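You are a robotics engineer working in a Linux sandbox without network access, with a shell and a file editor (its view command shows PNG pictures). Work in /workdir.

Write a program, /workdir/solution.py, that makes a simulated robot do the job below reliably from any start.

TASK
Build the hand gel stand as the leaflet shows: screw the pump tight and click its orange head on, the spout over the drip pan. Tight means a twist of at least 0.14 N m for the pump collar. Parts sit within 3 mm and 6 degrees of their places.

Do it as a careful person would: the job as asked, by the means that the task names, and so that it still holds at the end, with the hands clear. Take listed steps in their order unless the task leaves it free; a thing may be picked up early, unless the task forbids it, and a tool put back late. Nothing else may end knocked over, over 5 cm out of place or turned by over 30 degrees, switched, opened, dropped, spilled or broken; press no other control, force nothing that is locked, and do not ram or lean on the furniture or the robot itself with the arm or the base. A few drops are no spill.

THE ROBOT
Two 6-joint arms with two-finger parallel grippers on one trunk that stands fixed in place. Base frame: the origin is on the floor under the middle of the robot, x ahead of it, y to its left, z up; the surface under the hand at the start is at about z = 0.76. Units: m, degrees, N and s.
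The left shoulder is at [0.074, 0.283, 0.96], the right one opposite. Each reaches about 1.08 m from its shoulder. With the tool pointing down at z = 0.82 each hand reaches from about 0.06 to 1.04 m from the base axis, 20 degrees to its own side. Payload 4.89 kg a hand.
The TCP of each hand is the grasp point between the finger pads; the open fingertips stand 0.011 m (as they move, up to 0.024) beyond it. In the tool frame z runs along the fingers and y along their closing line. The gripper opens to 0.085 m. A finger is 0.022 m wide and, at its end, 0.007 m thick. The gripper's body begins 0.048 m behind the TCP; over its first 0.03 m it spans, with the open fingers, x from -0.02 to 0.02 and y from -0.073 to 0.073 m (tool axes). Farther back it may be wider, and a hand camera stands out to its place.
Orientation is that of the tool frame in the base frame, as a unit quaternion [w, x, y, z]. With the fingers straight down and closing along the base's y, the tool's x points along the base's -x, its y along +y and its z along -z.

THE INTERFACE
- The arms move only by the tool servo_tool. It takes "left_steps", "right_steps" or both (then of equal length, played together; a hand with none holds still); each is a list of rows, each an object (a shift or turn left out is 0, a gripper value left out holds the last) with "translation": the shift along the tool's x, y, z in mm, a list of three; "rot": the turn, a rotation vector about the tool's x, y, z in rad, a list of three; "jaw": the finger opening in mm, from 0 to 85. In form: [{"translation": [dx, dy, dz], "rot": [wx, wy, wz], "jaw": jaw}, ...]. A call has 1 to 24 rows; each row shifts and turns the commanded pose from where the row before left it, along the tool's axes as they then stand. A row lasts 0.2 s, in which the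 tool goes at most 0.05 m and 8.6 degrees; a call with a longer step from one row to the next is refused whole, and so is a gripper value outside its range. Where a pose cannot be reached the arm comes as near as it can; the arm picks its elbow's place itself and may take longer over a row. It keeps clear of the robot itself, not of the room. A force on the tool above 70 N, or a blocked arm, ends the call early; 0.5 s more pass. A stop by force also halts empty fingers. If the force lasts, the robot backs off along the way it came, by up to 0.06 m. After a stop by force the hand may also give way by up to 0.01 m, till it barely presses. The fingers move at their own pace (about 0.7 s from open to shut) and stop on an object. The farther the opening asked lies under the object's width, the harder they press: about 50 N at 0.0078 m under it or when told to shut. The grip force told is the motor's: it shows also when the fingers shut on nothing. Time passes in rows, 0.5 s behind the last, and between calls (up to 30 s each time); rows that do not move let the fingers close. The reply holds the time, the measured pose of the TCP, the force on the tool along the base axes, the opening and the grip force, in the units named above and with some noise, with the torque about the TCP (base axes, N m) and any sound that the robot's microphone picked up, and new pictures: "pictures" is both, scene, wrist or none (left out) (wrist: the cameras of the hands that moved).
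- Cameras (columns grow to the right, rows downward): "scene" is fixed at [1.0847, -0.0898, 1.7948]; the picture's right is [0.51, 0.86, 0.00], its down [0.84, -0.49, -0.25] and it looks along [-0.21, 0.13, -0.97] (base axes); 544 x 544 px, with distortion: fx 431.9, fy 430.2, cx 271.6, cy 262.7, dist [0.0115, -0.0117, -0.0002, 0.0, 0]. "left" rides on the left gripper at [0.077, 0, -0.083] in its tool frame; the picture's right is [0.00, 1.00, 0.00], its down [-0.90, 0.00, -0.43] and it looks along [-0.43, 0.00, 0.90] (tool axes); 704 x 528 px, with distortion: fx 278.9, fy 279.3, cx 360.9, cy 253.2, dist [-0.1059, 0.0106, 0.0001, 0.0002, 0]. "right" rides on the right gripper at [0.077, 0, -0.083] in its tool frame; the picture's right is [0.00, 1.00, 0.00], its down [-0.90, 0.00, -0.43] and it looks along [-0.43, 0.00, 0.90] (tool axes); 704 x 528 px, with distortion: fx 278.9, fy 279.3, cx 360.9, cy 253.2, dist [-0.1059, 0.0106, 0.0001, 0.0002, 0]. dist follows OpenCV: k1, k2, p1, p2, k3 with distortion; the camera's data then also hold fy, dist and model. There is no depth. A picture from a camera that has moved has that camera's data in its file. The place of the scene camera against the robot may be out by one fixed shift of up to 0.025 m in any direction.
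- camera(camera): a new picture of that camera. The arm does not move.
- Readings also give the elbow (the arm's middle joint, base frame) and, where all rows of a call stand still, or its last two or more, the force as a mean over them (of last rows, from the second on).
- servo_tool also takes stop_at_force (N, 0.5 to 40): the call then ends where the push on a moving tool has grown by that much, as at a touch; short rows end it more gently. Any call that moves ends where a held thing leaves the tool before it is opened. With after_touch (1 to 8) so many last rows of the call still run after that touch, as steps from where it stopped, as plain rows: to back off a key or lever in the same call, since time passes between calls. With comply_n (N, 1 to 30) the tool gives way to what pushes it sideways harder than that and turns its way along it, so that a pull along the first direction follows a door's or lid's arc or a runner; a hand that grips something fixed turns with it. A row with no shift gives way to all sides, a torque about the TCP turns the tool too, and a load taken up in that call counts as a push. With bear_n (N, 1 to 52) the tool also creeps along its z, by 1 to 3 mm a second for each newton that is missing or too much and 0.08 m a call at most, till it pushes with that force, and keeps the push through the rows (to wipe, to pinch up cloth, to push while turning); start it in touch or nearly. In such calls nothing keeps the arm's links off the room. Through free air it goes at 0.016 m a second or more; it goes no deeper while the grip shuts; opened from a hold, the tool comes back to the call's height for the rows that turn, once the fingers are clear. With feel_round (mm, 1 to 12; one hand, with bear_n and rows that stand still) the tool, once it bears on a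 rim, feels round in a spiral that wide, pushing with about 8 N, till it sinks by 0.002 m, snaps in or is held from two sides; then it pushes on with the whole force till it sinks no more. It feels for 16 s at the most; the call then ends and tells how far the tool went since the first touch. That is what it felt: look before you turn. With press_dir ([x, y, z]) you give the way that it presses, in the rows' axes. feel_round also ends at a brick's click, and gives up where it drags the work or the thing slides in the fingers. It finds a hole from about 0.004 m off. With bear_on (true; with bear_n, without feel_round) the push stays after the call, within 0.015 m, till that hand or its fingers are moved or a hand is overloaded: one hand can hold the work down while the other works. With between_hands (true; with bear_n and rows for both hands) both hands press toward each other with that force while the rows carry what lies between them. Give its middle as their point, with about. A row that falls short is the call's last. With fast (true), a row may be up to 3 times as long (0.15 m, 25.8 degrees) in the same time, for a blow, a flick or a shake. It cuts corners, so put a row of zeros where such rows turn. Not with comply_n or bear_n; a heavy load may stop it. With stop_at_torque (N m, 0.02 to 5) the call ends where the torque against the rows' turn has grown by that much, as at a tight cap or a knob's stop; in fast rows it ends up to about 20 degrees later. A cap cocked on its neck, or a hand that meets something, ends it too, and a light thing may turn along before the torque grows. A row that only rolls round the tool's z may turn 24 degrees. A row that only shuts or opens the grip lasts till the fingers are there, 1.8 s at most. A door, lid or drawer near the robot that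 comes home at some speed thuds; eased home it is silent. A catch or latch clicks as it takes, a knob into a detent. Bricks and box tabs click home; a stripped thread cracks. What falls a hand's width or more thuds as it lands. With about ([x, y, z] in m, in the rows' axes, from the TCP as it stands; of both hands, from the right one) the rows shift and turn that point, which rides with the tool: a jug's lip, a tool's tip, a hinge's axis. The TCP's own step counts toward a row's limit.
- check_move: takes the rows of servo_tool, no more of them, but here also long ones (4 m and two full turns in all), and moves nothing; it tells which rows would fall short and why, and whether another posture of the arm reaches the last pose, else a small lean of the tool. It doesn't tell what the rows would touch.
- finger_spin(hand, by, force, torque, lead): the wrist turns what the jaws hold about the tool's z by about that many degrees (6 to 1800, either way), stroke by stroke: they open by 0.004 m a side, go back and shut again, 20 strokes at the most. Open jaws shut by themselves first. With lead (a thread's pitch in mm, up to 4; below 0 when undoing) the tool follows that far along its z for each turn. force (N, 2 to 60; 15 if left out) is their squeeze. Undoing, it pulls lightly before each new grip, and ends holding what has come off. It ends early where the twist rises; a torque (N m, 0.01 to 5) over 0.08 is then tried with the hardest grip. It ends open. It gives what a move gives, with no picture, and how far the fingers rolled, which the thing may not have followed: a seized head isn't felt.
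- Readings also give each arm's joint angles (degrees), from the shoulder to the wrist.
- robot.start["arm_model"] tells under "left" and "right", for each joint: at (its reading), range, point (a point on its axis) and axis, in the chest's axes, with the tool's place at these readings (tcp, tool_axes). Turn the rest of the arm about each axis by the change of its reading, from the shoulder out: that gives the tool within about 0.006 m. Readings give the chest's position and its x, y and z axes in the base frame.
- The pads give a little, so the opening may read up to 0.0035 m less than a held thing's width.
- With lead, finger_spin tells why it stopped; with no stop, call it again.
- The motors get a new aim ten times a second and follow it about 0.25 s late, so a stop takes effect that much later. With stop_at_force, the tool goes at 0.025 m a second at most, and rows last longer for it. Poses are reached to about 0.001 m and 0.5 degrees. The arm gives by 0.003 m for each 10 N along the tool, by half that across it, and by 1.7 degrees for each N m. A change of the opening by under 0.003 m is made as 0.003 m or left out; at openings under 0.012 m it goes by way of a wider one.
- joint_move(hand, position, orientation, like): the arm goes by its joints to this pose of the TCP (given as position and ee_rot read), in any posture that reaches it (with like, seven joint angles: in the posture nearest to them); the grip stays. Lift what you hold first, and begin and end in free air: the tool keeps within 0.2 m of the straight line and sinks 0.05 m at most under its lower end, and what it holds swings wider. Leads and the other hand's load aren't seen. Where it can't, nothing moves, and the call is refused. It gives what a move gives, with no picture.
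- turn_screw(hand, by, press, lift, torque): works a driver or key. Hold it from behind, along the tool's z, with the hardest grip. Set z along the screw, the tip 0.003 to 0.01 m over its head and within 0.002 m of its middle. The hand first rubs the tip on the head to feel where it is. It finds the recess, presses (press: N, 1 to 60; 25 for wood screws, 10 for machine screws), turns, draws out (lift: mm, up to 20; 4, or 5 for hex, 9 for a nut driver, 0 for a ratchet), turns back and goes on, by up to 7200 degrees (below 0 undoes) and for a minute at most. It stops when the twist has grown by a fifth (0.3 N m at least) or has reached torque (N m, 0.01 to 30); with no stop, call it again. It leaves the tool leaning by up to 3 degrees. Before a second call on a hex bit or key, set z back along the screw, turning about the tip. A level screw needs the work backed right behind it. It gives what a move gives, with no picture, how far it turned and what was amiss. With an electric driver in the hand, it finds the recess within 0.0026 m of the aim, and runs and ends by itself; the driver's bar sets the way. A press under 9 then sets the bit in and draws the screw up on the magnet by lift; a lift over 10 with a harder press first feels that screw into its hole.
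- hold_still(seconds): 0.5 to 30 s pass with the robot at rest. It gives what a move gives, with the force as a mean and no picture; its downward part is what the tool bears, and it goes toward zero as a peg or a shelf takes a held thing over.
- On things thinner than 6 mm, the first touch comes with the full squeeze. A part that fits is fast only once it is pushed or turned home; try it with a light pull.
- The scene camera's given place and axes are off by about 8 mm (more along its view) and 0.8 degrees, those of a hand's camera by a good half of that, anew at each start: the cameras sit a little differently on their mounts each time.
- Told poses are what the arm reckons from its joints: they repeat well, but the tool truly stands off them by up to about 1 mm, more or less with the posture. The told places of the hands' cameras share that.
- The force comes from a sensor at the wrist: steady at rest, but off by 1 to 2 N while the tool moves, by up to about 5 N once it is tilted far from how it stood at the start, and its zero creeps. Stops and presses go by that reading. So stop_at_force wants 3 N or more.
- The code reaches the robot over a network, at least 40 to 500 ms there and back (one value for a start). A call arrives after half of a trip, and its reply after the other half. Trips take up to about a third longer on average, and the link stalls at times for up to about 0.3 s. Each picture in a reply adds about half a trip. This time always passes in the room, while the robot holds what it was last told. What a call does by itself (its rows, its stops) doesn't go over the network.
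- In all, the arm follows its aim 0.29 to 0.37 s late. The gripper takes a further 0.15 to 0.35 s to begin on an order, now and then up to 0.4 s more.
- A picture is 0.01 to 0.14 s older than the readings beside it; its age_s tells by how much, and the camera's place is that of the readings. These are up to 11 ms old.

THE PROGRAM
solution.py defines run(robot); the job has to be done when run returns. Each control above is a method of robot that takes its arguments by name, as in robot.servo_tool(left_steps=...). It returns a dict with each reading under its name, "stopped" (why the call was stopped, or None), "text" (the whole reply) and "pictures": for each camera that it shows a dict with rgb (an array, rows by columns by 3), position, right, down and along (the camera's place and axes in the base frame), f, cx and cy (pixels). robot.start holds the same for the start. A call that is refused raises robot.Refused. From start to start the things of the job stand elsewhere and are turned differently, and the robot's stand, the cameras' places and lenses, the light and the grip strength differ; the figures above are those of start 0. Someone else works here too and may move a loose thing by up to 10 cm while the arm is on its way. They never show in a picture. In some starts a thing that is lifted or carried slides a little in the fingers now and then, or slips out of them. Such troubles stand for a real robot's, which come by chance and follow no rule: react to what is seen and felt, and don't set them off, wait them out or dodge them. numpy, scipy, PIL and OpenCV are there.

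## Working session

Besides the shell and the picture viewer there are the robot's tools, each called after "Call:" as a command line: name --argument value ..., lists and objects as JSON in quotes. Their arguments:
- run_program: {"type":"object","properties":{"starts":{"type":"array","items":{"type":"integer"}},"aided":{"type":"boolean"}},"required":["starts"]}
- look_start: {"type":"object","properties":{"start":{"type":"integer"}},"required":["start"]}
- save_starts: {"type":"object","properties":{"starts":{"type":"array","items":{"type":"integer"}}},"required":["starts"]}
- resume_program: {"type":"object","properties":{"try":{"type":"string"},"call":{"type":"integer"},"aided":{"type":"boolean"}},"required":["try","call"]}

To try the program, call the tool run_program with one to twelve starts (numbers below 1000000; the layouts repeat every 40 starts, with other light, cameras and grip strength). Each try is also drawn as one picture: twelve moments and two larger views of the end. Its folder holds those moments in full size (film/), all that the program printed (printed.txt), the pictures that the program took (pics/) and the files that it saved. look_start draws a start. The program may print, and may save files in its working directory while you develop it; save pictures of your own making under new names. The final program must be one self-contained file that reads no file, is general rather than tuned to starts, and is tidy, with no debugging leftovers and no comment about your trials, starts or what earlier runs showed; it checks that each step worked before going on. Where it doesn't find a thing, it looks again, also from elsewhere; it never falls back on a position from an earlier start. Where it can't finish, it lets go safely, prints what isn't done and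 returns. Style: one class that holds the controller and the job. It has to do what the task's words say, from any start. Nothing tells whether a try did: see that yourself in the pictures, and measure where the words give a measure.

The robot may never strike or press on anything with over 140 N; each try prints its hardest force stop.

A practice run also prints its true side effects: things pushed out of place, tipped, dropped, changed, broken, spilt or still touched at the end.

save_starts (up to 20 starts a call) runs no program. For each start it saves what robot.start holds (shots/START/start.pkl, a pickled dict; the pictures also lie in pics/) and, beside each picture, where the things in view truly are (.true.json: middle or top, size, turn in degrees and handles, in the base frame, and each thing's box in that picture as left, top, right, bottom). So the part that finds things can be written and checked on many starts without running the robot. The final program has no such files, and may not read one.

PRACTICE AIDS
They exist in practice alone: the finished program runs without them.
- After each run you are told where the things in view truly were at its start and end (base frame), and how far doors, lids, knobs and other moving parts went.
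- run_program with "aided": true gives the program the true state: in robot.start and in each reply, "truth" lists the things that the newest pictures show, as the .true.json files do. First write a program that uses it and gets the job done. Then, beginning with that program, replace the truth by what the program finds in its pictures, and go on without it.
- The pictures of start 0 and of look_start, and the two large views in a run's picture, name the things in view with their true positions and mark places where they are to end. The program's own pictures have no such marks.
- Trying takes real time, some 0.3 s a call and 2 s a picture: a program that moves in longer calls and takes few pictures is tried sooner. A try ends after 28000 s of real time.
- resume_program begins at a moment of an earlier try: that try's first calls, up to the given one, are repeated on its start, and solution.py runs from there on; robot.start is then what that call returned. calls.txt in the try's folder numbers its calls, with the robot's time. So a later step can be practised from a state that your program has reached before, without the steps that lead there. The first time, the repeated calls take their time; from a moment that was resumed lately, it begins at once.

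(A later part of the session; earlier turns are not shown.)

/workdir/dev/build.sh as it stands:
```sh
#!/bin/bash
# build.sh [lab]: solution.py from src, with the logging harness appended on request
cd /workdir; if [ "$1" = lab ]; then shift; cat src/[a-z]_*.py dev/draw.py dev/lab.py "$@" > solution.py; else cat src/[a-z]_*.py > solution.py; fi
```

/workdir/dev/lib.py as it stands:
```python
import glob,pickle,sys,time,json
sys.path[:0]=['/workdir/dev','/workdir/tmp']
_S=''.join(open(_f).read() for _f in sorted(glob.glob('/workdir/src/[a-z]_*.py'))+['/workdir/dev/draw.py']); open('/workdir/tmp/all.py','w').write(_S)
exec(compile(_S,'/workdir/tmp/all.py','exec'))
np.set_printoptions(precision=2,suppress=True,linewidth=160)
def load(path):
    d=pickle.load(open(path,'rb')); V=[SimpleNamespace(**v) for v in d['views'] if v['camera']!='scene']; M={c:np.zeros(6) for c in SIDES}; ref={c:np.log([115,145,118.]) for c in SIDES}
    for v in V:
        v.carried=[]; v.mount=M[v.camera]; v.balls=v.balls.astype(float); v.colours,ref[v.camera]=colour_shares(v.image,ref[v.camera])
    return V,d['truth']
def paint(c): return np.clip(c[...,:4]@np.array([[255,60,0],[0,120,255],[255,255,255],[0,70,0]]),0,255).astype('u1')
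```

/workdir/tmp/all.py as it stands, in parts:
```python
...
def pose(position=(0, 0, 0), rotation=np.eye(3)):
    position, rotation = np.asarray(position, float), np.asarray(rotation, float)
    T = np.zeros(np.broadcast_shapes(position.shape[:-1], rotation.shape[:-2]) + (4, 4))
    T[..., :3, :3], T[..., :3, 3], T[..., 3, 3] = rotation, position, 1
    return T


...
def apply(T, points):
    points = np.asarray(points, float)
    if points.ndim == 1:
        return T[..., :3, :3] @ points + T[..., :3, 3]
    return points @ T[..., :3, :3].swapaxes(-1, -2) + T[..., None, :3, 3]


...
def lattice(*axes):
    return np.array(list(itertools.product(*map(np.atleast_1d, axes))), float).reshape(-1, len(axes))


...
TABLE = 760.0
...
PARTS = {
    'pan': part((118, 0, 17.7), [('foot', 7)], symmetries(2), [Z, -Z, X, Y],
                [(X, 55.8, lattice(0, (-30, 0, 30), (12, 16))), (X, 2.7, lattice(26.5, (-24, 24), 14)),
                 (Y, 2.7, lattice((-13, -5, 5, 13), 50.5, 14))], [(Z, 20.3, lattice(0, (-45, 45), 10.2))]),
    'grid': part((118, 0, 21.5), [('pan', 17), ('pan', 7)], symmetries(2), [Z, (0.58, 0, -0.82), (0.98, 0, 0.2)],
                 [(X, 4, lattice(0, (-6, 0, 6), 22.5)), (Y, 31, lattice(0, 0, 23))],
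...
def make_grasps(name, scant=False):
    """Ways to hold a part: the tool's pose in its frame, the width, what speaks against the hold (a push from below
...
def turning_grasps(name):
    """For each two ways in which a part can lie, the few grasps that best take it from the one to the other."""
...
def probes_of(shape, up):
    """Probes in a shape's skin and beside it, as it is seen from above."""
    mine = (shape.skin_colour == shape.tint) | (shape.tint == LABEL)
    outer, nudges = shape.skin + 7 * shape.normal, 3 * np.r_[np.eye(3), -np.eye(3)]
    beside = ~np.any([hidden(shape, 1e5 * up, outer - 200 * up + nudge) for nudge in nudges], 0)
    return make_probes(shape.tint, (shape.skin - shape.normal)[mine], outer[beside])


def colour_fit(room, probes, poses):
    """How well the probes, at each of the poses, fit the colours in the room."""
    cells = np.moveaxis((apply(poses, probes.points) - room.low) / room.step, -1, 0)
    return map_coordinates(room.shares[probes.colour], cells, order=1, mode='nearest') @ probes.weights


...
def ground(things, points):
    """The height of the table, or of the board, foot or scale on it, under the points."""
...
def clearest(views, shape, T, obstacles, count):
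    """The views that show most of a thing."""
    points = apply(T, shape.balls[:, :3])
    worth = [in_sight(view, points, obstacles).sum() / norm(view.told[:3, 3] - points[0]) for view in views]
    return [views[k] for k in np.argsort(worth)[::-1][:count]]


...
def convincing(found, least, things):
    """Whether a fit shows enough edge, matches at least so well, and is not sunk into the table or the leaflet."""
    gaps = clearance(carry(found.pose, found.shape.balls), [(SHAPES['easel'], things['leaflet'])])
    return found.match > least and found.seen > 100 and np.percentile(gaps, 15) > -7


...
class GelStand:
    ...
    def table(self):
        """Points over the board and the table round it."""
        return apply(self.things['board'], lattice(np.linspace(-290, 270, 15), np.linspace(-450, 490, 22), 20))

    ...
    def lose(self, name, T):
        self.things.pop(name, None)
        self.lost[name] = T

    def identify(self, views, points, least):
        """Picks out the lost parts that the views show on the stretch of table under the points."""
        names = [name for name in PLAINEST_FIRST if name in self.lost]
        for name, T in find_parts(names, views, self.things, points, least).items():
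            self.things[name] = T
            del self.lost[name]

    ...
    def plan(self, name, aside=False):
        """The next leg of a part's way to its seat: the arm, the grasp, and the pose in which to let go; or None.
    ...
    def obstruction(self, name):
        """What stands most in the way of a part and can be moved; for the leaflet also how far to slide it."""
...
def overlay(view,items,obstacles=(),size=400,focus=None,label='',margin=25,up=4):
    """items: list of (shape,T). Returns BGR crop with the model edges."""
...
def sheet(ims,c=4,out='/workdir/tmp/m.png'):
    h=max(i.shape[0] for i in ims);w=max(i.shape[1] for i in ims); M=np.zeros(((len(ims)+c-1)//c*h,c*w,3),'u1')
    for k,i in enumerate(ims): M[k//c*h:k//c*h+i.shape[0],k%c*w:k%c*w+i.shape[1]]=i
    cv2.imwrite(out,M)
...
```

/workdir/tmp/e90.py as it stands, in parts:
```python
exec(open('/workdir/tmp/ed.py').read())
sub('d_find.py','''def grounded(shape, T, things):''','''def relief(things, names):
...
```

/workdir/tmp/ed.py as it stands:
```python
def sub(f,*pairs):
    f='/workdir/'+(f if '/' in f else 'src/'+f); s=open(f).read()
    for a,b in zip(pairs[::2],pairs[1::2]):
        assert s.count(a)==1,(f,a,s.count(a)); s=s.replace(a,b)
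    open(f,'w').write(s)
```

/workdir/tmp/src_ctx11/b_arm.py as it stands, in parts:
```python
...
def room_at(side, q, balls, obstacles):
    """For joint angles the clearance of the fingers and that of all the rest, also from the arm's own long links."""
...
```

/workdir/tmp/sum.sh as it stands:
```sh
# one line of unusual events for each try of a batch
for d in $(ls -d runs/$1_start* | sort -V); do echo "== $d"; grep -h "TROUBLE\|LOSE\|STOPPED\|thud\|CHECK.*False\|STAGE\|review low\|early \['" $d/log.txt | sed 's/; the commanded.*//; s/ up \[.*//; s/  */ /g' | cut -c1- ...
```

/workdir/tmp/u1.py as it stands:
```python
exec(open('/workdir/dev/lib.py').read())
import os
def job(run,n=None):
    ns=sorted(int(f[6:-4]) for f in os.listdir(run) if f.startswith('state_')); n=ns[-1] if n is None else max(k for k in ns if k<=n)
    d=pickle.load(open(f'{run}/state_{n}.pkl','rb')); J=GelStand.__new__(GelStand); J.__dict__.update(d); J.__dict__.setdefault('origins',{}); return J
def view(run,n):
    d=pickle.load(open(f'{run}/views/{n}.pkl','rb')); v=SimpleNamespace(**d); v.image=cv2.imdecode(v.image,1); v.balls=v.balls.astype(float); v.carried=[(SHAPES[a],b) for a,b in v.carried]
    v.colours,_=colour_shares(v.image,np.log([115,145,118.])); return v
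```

```bash
cd /workdir && cat > tmp/t43.py <<'E'
exec(open('/workdir/tmp/u1.py').read())
run='runs/053_start121'
_fp=find_part; ims=[]
def find_part(name,room,views,things,fallen):
    f=_fp(name,room,views,things,fallen)
    if f:
        P=apply(f.pose,f.shape.edge); up=f.pose[2,:3]
        print(name,fallen,'%.2f/%d'%(f.match,f.seen),apply(f.pose,f.shape.middle),'up',up,'float %.1f'%(P[:,2]-ground(things,P)).min(),'colour %.2f'%colour_fit(room,probes_of(f.shape,up),f.pose),convincing(f,0,things))
        ims.extend(overlay(v,[(f.shape,f.pose)],size=300,margin=50) for v in clearest(views,f.shape,f.pose,[],2))
    else: print(name,fallen,None)
    return f
square=np.linspace(-170,170,11)
have=sorted(int(f[:-4]) for f in os.listdir(run+'/views'))
for st,a,b,c in ((283,289,292,(740,-264)),(306,316,318,(640,-240)),(306,325,360,None),(669,680,728,None)):
    J=job(run,st); J.lose('post',J.things['post']); V=[view(run,n) for n in have if a<=n<=b][-12:]
    print(st,a,b,len(V)); J.identify(V,lattice(c[0]+square,c[1]+square,TABLE+20) if c else J.table(),0.62 if c else 0.55)
sheet(ims[:12],4,'/workdir/tmp/o.png')
E
timeout 560 python tmp/t43.py
```

```text
283 289 292 2
post False 0.42/702 [ 741.83 -271.42  858.86] up [ 0.  0. -1.] float -6.9 colour 0.07 True
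post False 0.42/702 [ 741.83 -271.42  858.86] up [ 0.  0. -1.] float -6.9 colour 0.07 True
post True 0.66/349 [ 597.73 -174.68  782.03] up [ 0.97 -0.24 -0.04] float 6.8 colour 0.31 True
306 316 318 2
post False 0.40/150 [ 666.4  -408.72  770.32] up [-0.98  0.17  0.05] float -5.3 colour 0.12 True
post False 0.40/150 [ 666.4  -408.72  770.32] up [-0.98  0.17  0.05] float -5.3 colour 0.12 True
post True 0.27/509 [ 471.81 -417.71  855.5 ] up [ 0.11 -0.11 -0.99] float -0.2 colour 0.09 True
306 325 360 12
post False 0.80/1050 [ 795.33 -176.45  780.5 ] up [ 1.    0.07 -0.  ] float -0.7 colour 0.44 True
669 680 728 12
post False 0.75/1090 [ 794.81 -174.76  780.48] up [-1.    0.04  0.  ] float -0.4 colour 0.43 True
```

View /workdir/tmp/o.png

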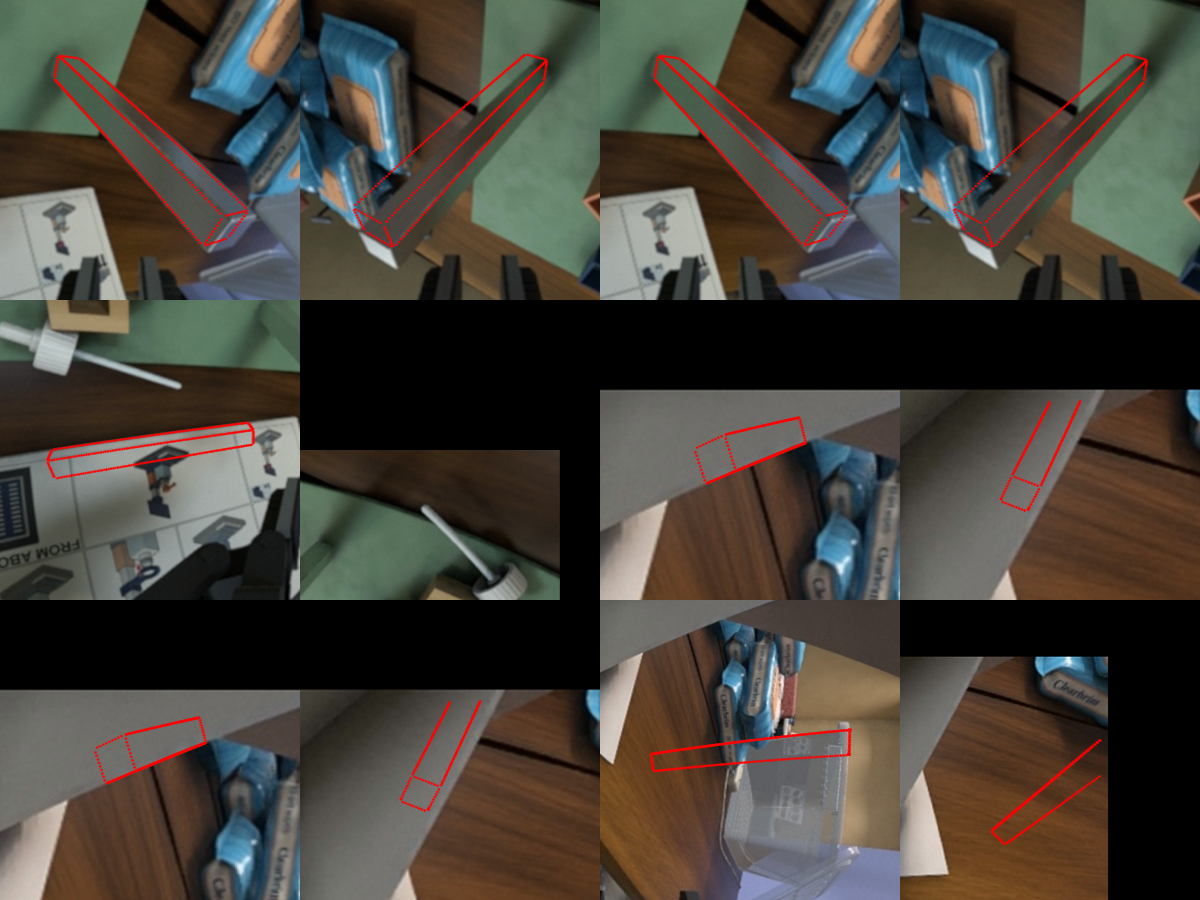

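```bash
cd /workdir; bash tmp/sum.sh 053 125 40 | sed -n '/start126/,$p' | tail -n +9 | cut -c1-125; grep -h "sign" runs/053_start115/log.txt | tail -14 | cut -c1-190
```

```text
[144 385] TROUBLE the grid is not in the hand ['install', 'insert', 'line_up', 'photograph', 'travel', 'follow']
[144 385] LOSE grid [720. 0.4 975.4] err[-19.2 -68. 204.7]
[252 631] STOPPED stopped in row 5 (right hand): the held thing left the tool
[252 631] TROUBLE the cradle is not in the hand ['install', 'insert', 'line_up', 'photograph', 'travel', 'follow']
[252 631] LOSE cradle [681.5 65.2 898.6] err[ 50.2 -61.3 124.8]
[284 715] STOPPED stopped in row 5 (left hand): the held thing left the tool
[284 715] TROUBLE the cradle is not in the hand ['install', 'insert', 'line_up', 'photograph', 'travel', 'follow']
[284 715] LOSE cradle [663.3 6.1 947.5] err[ 74.9 -49.4 176.2]
[316 797] TROUBLE the cradle does not sit in the hand as it should ['install', 'insert', 'line_up', 'check_hold', 'check_hold
[317 801] HEARD thud
[317 801] STOPPED stopped in row 10 (right hand): the held thing left the tool
[317 801] LOSE cradle [677.7 88.3 815.2] err[-3.8 2.3 43.9]
[426 1078] STOPPED stopped in row 11 (right hand): the held thing left the tool
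[426 1078] TROUBLE the bottle is not in the hand ['install', 'pick', 'line', 'follow']
[426 1078] LOSE bottle [ 731.4 -447.4 816.1] err[ 4.4 -6.1 45.1]
[525 1330] leg pump right STAGE [ 677.3 -424.4 787.2]
  pecks: grid x3 post x2
== runs/053_start127
[63 198] review low ['grid 0.52/536']
[69 221] review low ['grid 0.61/288']
[78 241] STOPPED stopped in row 4 (left hand): the held thing left the tool
[78 241] TROUBLE the pan is not in the hand ['install', 'insert', 'line_up', 'photograph', 'travel', 'follow']
[78 241] LOSE pan [584.4 146.6 840.2] err[ 16.5 -97.5 80.3]
[234 630] review low ['bottle 0.61/185']
[278 742] TROUBLE the bottle does not sit in the hand as it should ['install', 'pick', 'check_hold', 'check_hold']
[291 776] LOSE bottle [ 761.1 -140.7 790.6] err[-0.2 0. 19.7]
  pecks: post x2
== runs/053_start128
[70 200] review low ['sign 0.53/247']
[172 439] leg cradle right STAGE [ 615.2 -240.8 771. ]
[260 656] review low ['pump 0.45/216']
[294 739] leg ring left STAGE [838.9 228.8 770.6]
[309 771] LOSE pump [617.5 295.8 788.4] err[-13. 0.4 0.7]
[309 771] review low ['pump 0.33/260', 'sign 0.56/332']
[510 1297] leg sign left STAGE [806.3 228.8 770.6]
  pecks:
[555 1493]   locate sign left 0.80/1117 [ 594.  -279.1  770.6] moved 4.5 tilt 0.3 err[ 0.2 -0.  -1. ]
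[558 1500]   leg sign left final w 5.0 cost 12 tilt 0>0 last 0.84/529 all 0.77 [-0.3  0.   0.2  0.   0.2  0.1]
[563 1510]   hold sign gap 4.8/45 | 0.68/367 [ 0.1  0.3  0.1  0.  -0.   0. ] | 0.69/367 [ 0.3  0.3 -0.3  0.  -0.  -0. ] err[ 0.1  0.  -0.5]
[568 1519]   hold sign gap 4.8/45 | 0.66/370 [-0.2  0.2  0.5  0.2 -0.4 -0.2] | 0.60/373 [ 0.2 -0.   4.7  0.4  0.2 -0.1] | 0.71/375 [-0.7  0.   4.8  0.2  0.8 -0.1] err[ 0.2 -0.5  4.6]
[570 1522]   hold sign gap 4.8/45 | 0.67/367 [ 0.3 -0.1  0.3 -0.1  0.5  0.1] | 0.66/252 [ 0.4 -0.3  3.6  0.6  0.4  0.4] err[0.3 0.3 4.5]
[575 1534]   lower sign aside [0. 0.] h 5.2 off [-0.2  0.2] F [-0.8  0.2  2. ] stop
[579 1541]   lower sign aside [ 1.1 -0. ] h 5.3 off [1.4 0.6] F [-1.  -0.2  1.4] stop
[583 1548]   lower sign aside [0.  1.1] h 5.2 off [-0.1  1.1] F [-1.  -0.4  1.5] stop
[587 1556]   lower sign aside [-0.  -1.1] h 5.4 off [-0.2 -0.6] F [-1.   0.2  1.5] stop
[591 1563]   lower sign aside [-1.1  0. ] h 5.2 off [-1.1 -0.2] F [-1.2 -0.3  1.6] stop
[593 1568] MARK sign
[598 1580]   measure 2 | foot 0.85/228 [-0.  -0.4 -0. ] err[-0.2  0.   0. ] | sign 0.82/1092 [ 0.3 -0.1  0.5 -0.   0.3 -0.1] err[-0.6  1.  -0.5]
[598 1580] CHECK sign True [0.5 0.5 0.3]
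[600 1588] END cpu 205 rss 1518 ['pan', 'grid', 'post', 'cradle', 'sleeve', 'bottle', 'ring', 'pump', 'head', 'sign']
```

```bash
cd /workdir && grep -H "END cpu" runs/05[23]_start*/log.txt runs/049_start*/log.txt | sed 's/\[.pan.*//; s/runs.//; s/.log.txt//' | column -c 160; grep -n "rss" dev/lab.py | cut -c1-220; sed -n 99,194p src/b_arm.py
```

```text
147:            import resource; s.say('END cpu %.0f rss %d'%(time.process_time(),resource.getrusage(resource.RUSAGE_SELF).ru_maxrss//1024),s.built)

def room_at(side, q, balls, obstacles):
    """For joint angles the clearance of the fingers and that of all the rest, also from the arm's own long links."""
    tools, arm = forward(side, q)
    hand = carry(tools, balls)
    gaps = clearance(np.concatenate([hand, arm], 1), obstacles)
    rest = gaps[:, FINGER_BALLS:].min(1)
    for a, b in LONG_LINKS:
        way, offsets = arm[:, [b], :3] - arm[:, [a], :3], hand[..., :3] - arm[:, [a], :3]
        offsets -= way * np.clip(offsets @ way.swapaxes(1, 2) / (way @ way.swapaxes(1, 2)), 0, 1)
        rest = np.minimum(rest, (norm(offsets, axis=2) - balls[:, 3]).min(1) - arm[:, a, 3] - OWN_ROOM)
    return np.c_[gaps[:, :FINGER_BALLS].min(1), rest]


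def room_for(side, tools, balls, obstacles):
    """The same for tool poses; there is no room where the arm does not reach."""
    q = joints(side, tools)
    room = np.zeros((len(tools), 2))
    good = ~np.isnan(q[:, 0])
    if good.any():
        room[good] = room_at(side, q[good], balls, obstacles)
    return room


def opening_for(width):
    return max(width + 12, 17)


@functools.cache
def make_grasps(name, scant=False):
    """Ways to hold a part: the tool's pose in its frame, the width, what speaks against the hold (a push from below
    turns the part, or it blocks the camera), and whether it serves to fit the part.  With scant there are many more,
    also those that take it by its very edge."""
    shape, grasps = SHAPES[name], []
    for axis, width, spot, firm in PARTS[name].grips:
        tip = fingertip(width)
        tilts = turn(Y, np.arange(0, 360, 7.5 if scant else 15.0))
        ways = np.concatenate([align(Y, axis) @ tilts @ turn(Z, flip) for flip in (0, 180)])
        held = pose(spot) @ ways[:, None] @ pose(np.outer(np.arange(7, -10, -2) - tip, Z))
        shut, alone = hand_balls(width + 2), [(shape, np.eye(4))]
        good = clearance(carry(held, shut[:FINGER_BALLS]), alone, 5, -np.inf).min(-1) > 0.4
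        good[good] = clearance(carry(held[good], shut[FINGER_BALLS:]), alone, 5, -np.inf).min(-1) > 3
        for back in (0, 12, 25, 40):
            coming = carry(held[good] @ pose(-back * Z), hand_balls(opening_for(width)))
            good[good] = clearance(coming, alone, 5, -np.inf).min(-1) > 2.5
        raised = good & (apply(held, shut[:FINGER_BALLS, :3])[..., 2].min(-1) > shape.low[2] + 4)
        deepest = np.any([some & (some.cumsum(1) == 1) for some in (good, raised)], 0)
        pad = lattice(np.arange(-10, 11, 2), 0, tip - np.arange(1, 36, 2))
        facing = norm(pad[:, None] - pad, axis=2) <= (width / 10 if scant else 0)  # friction bears a slight slant
        for tool in held[good if scant else deepest]:
            one, other = (inside(shape, apply(tool, pad + s * (width / 2 - 0.5) * Y)) for s in (-1, 1))
            touch = one & facing[other].any(0)
            if touch.sum() >= (4 if scant else 8):
                contact = apply(tool, pad[touch])
                middle = contact.mean(0)
                strain = (10 + abs(np.cross(middle, Z) @ axis)) / norm(contact - middle, axis=1).mean()
                strain += (45 / distance(shape, apply(tool, CAMERA[None, :3, 3]))[0]) ** 4
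                grasps.append((tool, width, strain, firm and not scant))
    return np.array(grasps, [('tool', float, (4, 4)), ('width', float), ('strain', float), ('firm', bool)])


@functools.cache
def turning_grasps(name):
    """For each two ways in which a part can lie, the few grasps that best take it from the one to the other."""
    grasps = make_grasps(name, scant=True)
    costs = np.full((len(PARTS[name].rests), len(grasps)), np.inf)
    for (cost, up), twin, width in itertools.product(zip(costs, PARTS[name].rests), PARTS[name].same,
                                                     np.unique(grasps['width'])):
        mine, balls = grasps['width'] == width, np.r_[hand_balls(width), hand_balls(opening_for(width))]
        tools = resting(SHAPES[name], up, 0) @ twin @ grasps['tool'][mine]
        room = (tools[:, 2, :3] @ balls[:, :3].T + tools[:, 2, 3:] - balls[:, 3]).min(1)
        effort = (angle_between(tools[:, :3, 2], -Z) / 40) ** 2 + 6 / np.clip(room, 0.1, 12)
        cost[mine] = np.minimum(cost[mine], np.where((room > 2) & (abs(tools[:, 2, 1]) < 0.8), effort, np.inf))
    best = set()
    for one, other in itertools.combinations(costs, 2):
        order = np.argsort(one + other + grasps['strain'])[:np.isfinite(one + other).sum()]
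        unlike = np.unique(grasps['tool'][order, :3, :3].round(2), axis=0, return_index=True)[1]
        best.update(order[np.sort(unlike)[:12]])
    best = grasps[sorted(best)]
    best['strain'] += 10  # a full hold is better, where there is one
    return best


def awkwardness(side, tools, room):
    """What speaks against tool poses: their tilt, little room for fingers and hand, and joints near their ends."""
    q = joints(side, tools)
    cost = (angle_between(tools[..., :3, 2], -Z) / 40) ** 2 + ((6, 16) / np.maximum(room, 0.1)).sum(-1)
    cost += (25 / q[..., 2]) ** 2 + ((q[..., 4] - 90) / 65) ** 4 + (q[..., 5] / 170) ** 4
    return np.where((room > LEAST_ROOM).all(-1), cost, np.inf)


def around(points, distance):
    """Tool poses from which a hand's camera looks at one of the points."""
    ways = [DOWN] + [turn(Z, a) @ turn(Y, tilt) @ DOWN for tilt in (25, 45, 60) for a in range(0, 360, 30)]
    cameras = (np.array(ways)[:, None] @ turn(Z, np.arange(0, 360, 45.0))).reshape(-1, 4, 4)
    return (pose(points)[:, None] @ cameras @ pose(-distance * Z) @ turn(X, -16) @ inv(CAMERA)).reshape(-1, 4, 4)bash: column: command not found
```

```bash
cd /workdir && grep -H "END cpu" runs/05[23]_start*/log.txt runs/049_start*/log.txt | sed 's/\[.pan.*//; s/runs.//; s/.log.txt//' | paste - - ; cat > tmp/t44.py <<'E'
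exec(open('/workdir/tmp/u1.py').read())
import tracemalloc
tracemalloc.start()
for name in PARTS:
    tracemalloc.reset_peak(); t=time.time(); g=make_grasps(name,scant=True); a=tracemalloc.get_traced_memory()[1]>>20
    tracemalloc.reset_peak(); k=turning_grasps(name); print(name,len(make_grasps(name)),len(g),len(k),a,tracemalloc.get_traced_memory()[1]>>20,'%.1f'%(time.time()-t),flush=True)
J=job('runs/053_start115',385); print(J.built, J.lost.keys())
J=job('runs/053_start115',396)
for name in ('pump','sign'):
    tracemalloc.reset_peak(); t=time.time(); J.plan(name); print('plan',name,tracemalloc.get_traced_memory()[1]>>20,time.time()-t)
E
timeout 500 python tmp/t44.py
```

```text
052_start17:[460 1235] END cpu 212 rss 337 []	052_start2:[405 1183] END cpu 150 rss 293 []
052_start23:[494 1533] END cpu 267 rss 343 []	052_start5:[460 1321] END cpu 206 rss 344 []
053_start102:[568 1474] END cpu 161 rss 268 	053_start109:[504 1357] END cpu 124 rss 289 
053_start115:[600 1588] END cpu 205 rss 1518 	053_start116:[620 1541] END cpu 156 rss 290 
053_start121:[1429 3847] END cpu 591 rss 462 	053_start122:[616 1570] END cpu 207 rss 304 
053_start123:[508 1406] END cpu 124 rss 295 	053_start124:[518 1412] END cpu 128 rss 280 
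053_start125:[520 1316] END cpu 128 rss 285 	053_start126:[759 1891] END cpu 187 rss 291 
053_start127:[591 1526] END cpu 131 rss 290 	053_start128:[557 1407] END cpu 131 rss 303 
049_start102:[378 974] END cpu 122 rss 290 	049_start107:[532 1502] END cpu 107 rss 280 
049_start109:[643 2082] END cpu 562 rss 353 	049_start112:[601 1473] END cpu 143 rss 285 
049_start113:[533 1435] END cpu 138 rss 297 	049_start114:[472 1380] END cpu 90 rss 294 
049_start115:[501 1648] END cpu 518 rss 308 	049_start116:[509 1251] END cpu 105 rss 293 
049_start117:[629 1522] END cpu 125 rss 286 	049_start118:[613 1579] END cpu 117 rss 301 
049_start119:[665 1691] END cpu 135 rss 290 	049_start120:[626 1746] END cpu 119 rss 288 
pan 396 5596 48 10 14 4.7
grid 299 2622 24 11 7 3.4
post 140 2356 12 12 10 1.2
cradle 574 8360 12 13 18 5.5
sleeve 480 7780 12 15 28 3.9
bottle 442 6396 12 14 23 7.4
ring 590 7236 68 16 21 5.2
pump 486 6220 0 19 25 5.7
head 620 6700 27 19 19 7.0
sign 674 9948 36 20 36 6.5
['pan', 'grid', 'post', 'cradle', 'sleeve', 'bottle', 'ring'] dict_keys([])
plan pump 131 2.590331792831421
plan sign 22 0.7215726375579834
```

```bash
cd /workdir && cat > tmp/t45.py <<'E'
exec(open('/workdir/tmp/u1.py').read())
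import resource
J=job('runs/053_start115',385); print(J.built, list(J.lost), 'pump' in J.things)
t=time.time(); print(J.plan('pump') is None, time.time()-t, resource.getrusage(resource.RUSAGE_SELF).ru_maxrss//1024)
t=time.time(); print(J.obstruction('pump'), time.time()-t, resource.getrusage(resource.RUSAGE_SELF).ru_maxrss//1024)
E
python tmp/t45.py; python - <<'E'
exec(open('/workdir/tmp/ed.py').read())
sub('b_arm.py','''    good = ~np.isnan(q[:, 0])
    if good.any():
        room[good] = room_at(side, q[good], balls, obstacles)
    return room
''','''    good = np.flatnonzero(~np.isnan(q[:, 0]))
    for first in range(0, len(good), 1000):
        some = good[first:first + 1000]
        room[some] = room_at(side, q[some], balls, obstacles)
    return room
''')
E
python tmp/t45.py; sed -n 15,202p src/m_move.py
```

```text
['pan', 'grid', 'post', 'cradle', 'sleeve', 'bottle', 'ring'] [] True
True 9.86732268333435 1329
('sign', None) 23.474117040634155 1434
['pan', 'grid', 'post', 'cradle', 'sleeve', 'bottle', 'ring'] [] True
True 7.942944526672363 180
('sign', None) 19.41535210609436 193
class GelStand:
    """The controller and the job.  A step that fails raises an error, and is tried anew."""

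    def __init__(self, robot):
        self.robot, self.state = robot, dict(robot.start)
        self.mounts = {side: np.zeros(6) for side in SIDES}
        self.greens = {side: np.log((115, 145, 118)) for side in SIDES}
        self.lenses = robot.start['pictures']
        self.aim = {side: self.tool(side) for side in SIDES}
        self.things = {}  # the pose of each thing whose place is known
        self.surveyed = False
        self.lost = {}  # each part that has to be looked for, with its last pose if it had one
        self.origins = {}  # where each part was last taken from
        self.unseen = None  # the height up to which there may be things that are not known
        self.built = []
        self.picks = {name: collections.Counter() for name in PARTS}  # how often by which arm and across which width
        self.leaflet_home = None
        self.working = 'left'  # the arm that has the room above the table
        self.tight = False
        self.clicked = False
        self.held = None
        self.random = np.random.default_rng(0)

    # ------------------------------------------------------------------------------------------------ readings
    def command(self, control, **arguments):
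        try:
            self.state = getattr(self.robot, control)(**arguments)
        except self.robot.Refused as refusal:
            raise RuntimeError(f'{control} was refused: {refusal}') from refusal
        return self.state

    def tool(self, side):
        rotation = Rotation.from_quat(np.roll(self.state[side + '_ee_rot'], -1)).as_matrix()
        return pose(1000 * np.array(self.state[side + '_position']), rotation)

    def angles(self, side):
        return np.delete(self.state[side + '_joint angles'], 2)

    def gap(self, side):
        return float(np.clip(1000 * self.state[side + '_finger_gap'], 0, 85))

    def gripping(self, side):
        return self.state[side + '_finger_force'] > 4 and self.gap(side) > 1

    def force(self, side):
        return np.array(self.state.get(side + '_mean force') or self.state[side + '_wrist_force'])

    def load(self, side):
        """Balls that cover the hand and what it holds, in the tool frame."""
        balls = hand_balls(self.gap(side))
        if self.held and self.held.side == side:
            return np.r_[balls, carry(self.held.pose, SHAPES[self.held.name].balls)]
        return balls

    def loose(self):
        return [name for name in PARTS if name in self.things and name not in self.built]

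    def scenery(self, *without):
        """The known things, as (shape, pose)."""
        return [(SHAPES[name], T) for name, T in self.things.items() if name not in without]

    def obstacles(self, *without):
        """All on the table that an arm has to keep clear of."""
        found = self.scenery(*without)
        found += [(SHAPES[room], self.things[name]) for name, room in (('board', 'beside'), ('leaflet', 'easel'))
                  if name in self.things and name not in without]
        return found + ([(SHAPES['unseen room'], pose(self.unseen * Z))] if self.unseen else [])

    # -------------------------------------------------------------------------------------------------- motion
    def follow(self, side, path, jaw=None, rest=3, **options):
        """Moves the tool through poses, a row for each, and lets it come to rest.  Tells what stopped it."""
        rows, aims = [], [self.aim[side]]
        for goal in path:
            step = untwist(inv(aims[-1]) @ goal)
            shift, rot = step[:3].round(1), np.radians(step[3:]).round(3)
            rows.append({'translation': shift.tolist(), 'rot': rot.tolist()})
            aims.append(aims[-1] @ twist(np.r_[shift, np.degrees(rot)]))
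        rows, aims = rows + [{} for _ in range(rest)], aims + aims[-1:] * rest
        if jaw is not None:
            rows[0]['jaw'] = float(jaw)
        for first in range(0, len(rows), 24):
            reply = self.command('servo_tool', **{side + '_steps': rows[first:first + 24]}, **options)
            stopped = reply['stopped'] or ('out of reach' if 'out of reach' in reply['text'] else None)
            self.aim[side] = aims[min(first + 24, len(rows))]
            if stopped:  # the rows go on from where the tool stands; its turn is read less finely than it is set
                tool = self.tool(side)
                steady = apart(tool, self.aim[side])[1] < 0.7
                self.aim[side] = pose(tool[:3, 3], self.aim[side][:3, :3]) if steady else tool
            if self.held and not self.gripping(self.held.side):
                raise RuntimeError(f'the {self.held.name} is not in the hand')
            if stopped:
                return stopped
        return None

    def line(self, side, goal, step=20.0, **options):
        length, angle = apart(self.aim[side], goal)
        count = int(max(length / step, angle / 6)) + 1
        return self.follow(side, between(self.aim[side], goal, np.arange(1, count + 1) / count), **options)

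    def settle(self, side, within=0.8):
        """In free air: takes out what the tool stands off its aim."""
        goal = self.aim[side]
        for _ in range(2):
            length, angle = apart(self.tool(side), goal)
            if length > within or angle > 0.6:
                self.aim[side] = self.tool(side) if angle > 0.6 else pose(self.tool(side)[:3, 3], goal[:3, :3])
                self.line(side, goal)

    def set_jaw(self, side, opening):
        self.follow(side, [], jaw=opening, rest=3)

    def route(self, side, goal):
        """A free way for the arm to a tool pose, or None: straight pieces in joint space, by way of higher poses."""
        ends = np.array([self.tool(side), goal])
        inward = unit((np.array([60, -420 * SIDES[side], 0]) - ends[:, :3, 3]) * (1, 1, 0))
        vias = [pose(up * Z + back * inward) @ ends for up in (50, 110, 190, 280) for back in (0, 120)]
        vias += [ends @ pose(-60 * Z), pose(lattice((450, 650), (-250, 0, 250), 1200)) @ DOWN]
        nodes = np.r_[[self.angles(side), joints(side, goal)], joints(side, np.concatenate(vias))]
        if np.isnan(nodes[1, 0]):
            return None
        balls = self.load(side)
        obstacles = self.obstacles() + [(SHAPES['hand room'], self.tool(other)) for other in SIDES if other != side]

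        def probe(q):
            return forward(side, q)[0], room_at(side, q, balls, obstacles).min(1)

        at_ends = probe(nodes[:2])[1]
        if at_ends[1] < 0:
            return None
        for wanted, extra in ((22, 0), (12, 20), (5, 40)):
            strays = nodes[self.random.integers(0, 2, extra)]
            strays += self.random.normal((0, -12, 0, 0, 0, 0), (15, 12, 15, 30, 25, 60), (extra, 6))
            q = np.r_[nodes, np.clip(strays, JOINT_LOW, JOINT_HIGH)]
            q = q[~np.isnan(q[:, 0])]
            q = q[(probe(q)[1] > wanted) | (np.arange(len(q)) < 2)]
            lengths = norm((q[:, None] - q) * (2, 2, 1.5, 1, 1, 0.5), axis=2) + 8
            pieces = {}
            while True:
                total, before = dijkstra(lengths, indices=0, return_predecessors=True)
                if np.isinf(total[1]):
                    break
                way = [1]
                while way[0]:
                    way.insert(0, before[way[0]])
                for a, b in zip(way, way[1:]):
                    if (a, b) not in pieces:
                        count = int(abs((q[a] - q[b]) * (1, 1, 0.8, 0.5, 0.5, 0.3)).max() / 0.6) + 2
                        tools, room = pieces[a, b] = probe(np.linspace(q[a], q[b], count))
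                        away = norm(tools[:, None, :3, 3] - ends[:, :3, 3], axis=2)
                        if (room < np.minimum((at_ends - 1.5 + 0.15 * away).min(1), wanted)).any():
                            lengths[a, b] = lengths[b, a] = np.inf
                            break
                else:
                    return [pieces[pair] for pair in zip(way, way[1:])]
        return None

    def travel(self, side, goal, way=None):
        """Takes the tool to a pose along a free way, the slower the nearer it comes to things."""
        path, way = [], way or self.route(side, goal)
        if not way:
            raise RuntimeError(f'there is no free way for the {side} arm')
        for tools, room in way:
            steps = inv(tools[:-1]) @ tools[1:]
            turned = np.degrees(Rotation.from_matrix(steps[:, :3, :3]).magnitude())
            pace = np.clip(room[1:] / 30, 0.3, 1)
            effort = np.r_[0, np.cumsum(np.maximum(norm(steps[:, :3, 3], axis=1) / 42, turned / 7.5) / pace + 1e-6)]
            marks = np.interp(np.linspace(0, effort[-1], int(effort[-1]) + 2)[1:], effort, np.arange(len(tools)))
            for mark in marks:
                k = min(int(mark), len(steps) - 1)
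                path.append(between(tools[k], tools[k + 1], mark - k))
            path.append(tools[-1])
        stopped = self.follow(side, path, rest=2)
        if stopped or max(apart(self.tool(side), goal)) > 12:
            self.aim[side] = self.tool(side)
            raise RuntimeError(f'the {side} arm did not get through: {stopped}')
        self.settle(side, 1.5)

    def park(self, side):
        goal = pose((400, -560 * SIDES[side], 1200)) @ DOWN
        if apart(self.tool(side), goal)[0] > 20:
            self.travel(side, goal)

    def use(self, side):
        """Gives an arm the room above the table."""
        self.working = side
        for other in SIDES:
            if other != side:
                self.park(other)
```

```bash
cd /workdir && awk 'length>120' src/*.py; dev/build.sh lab && python -c "import ast;ast.parse(open('solution.py').read())"
```

```text
(no output)
```

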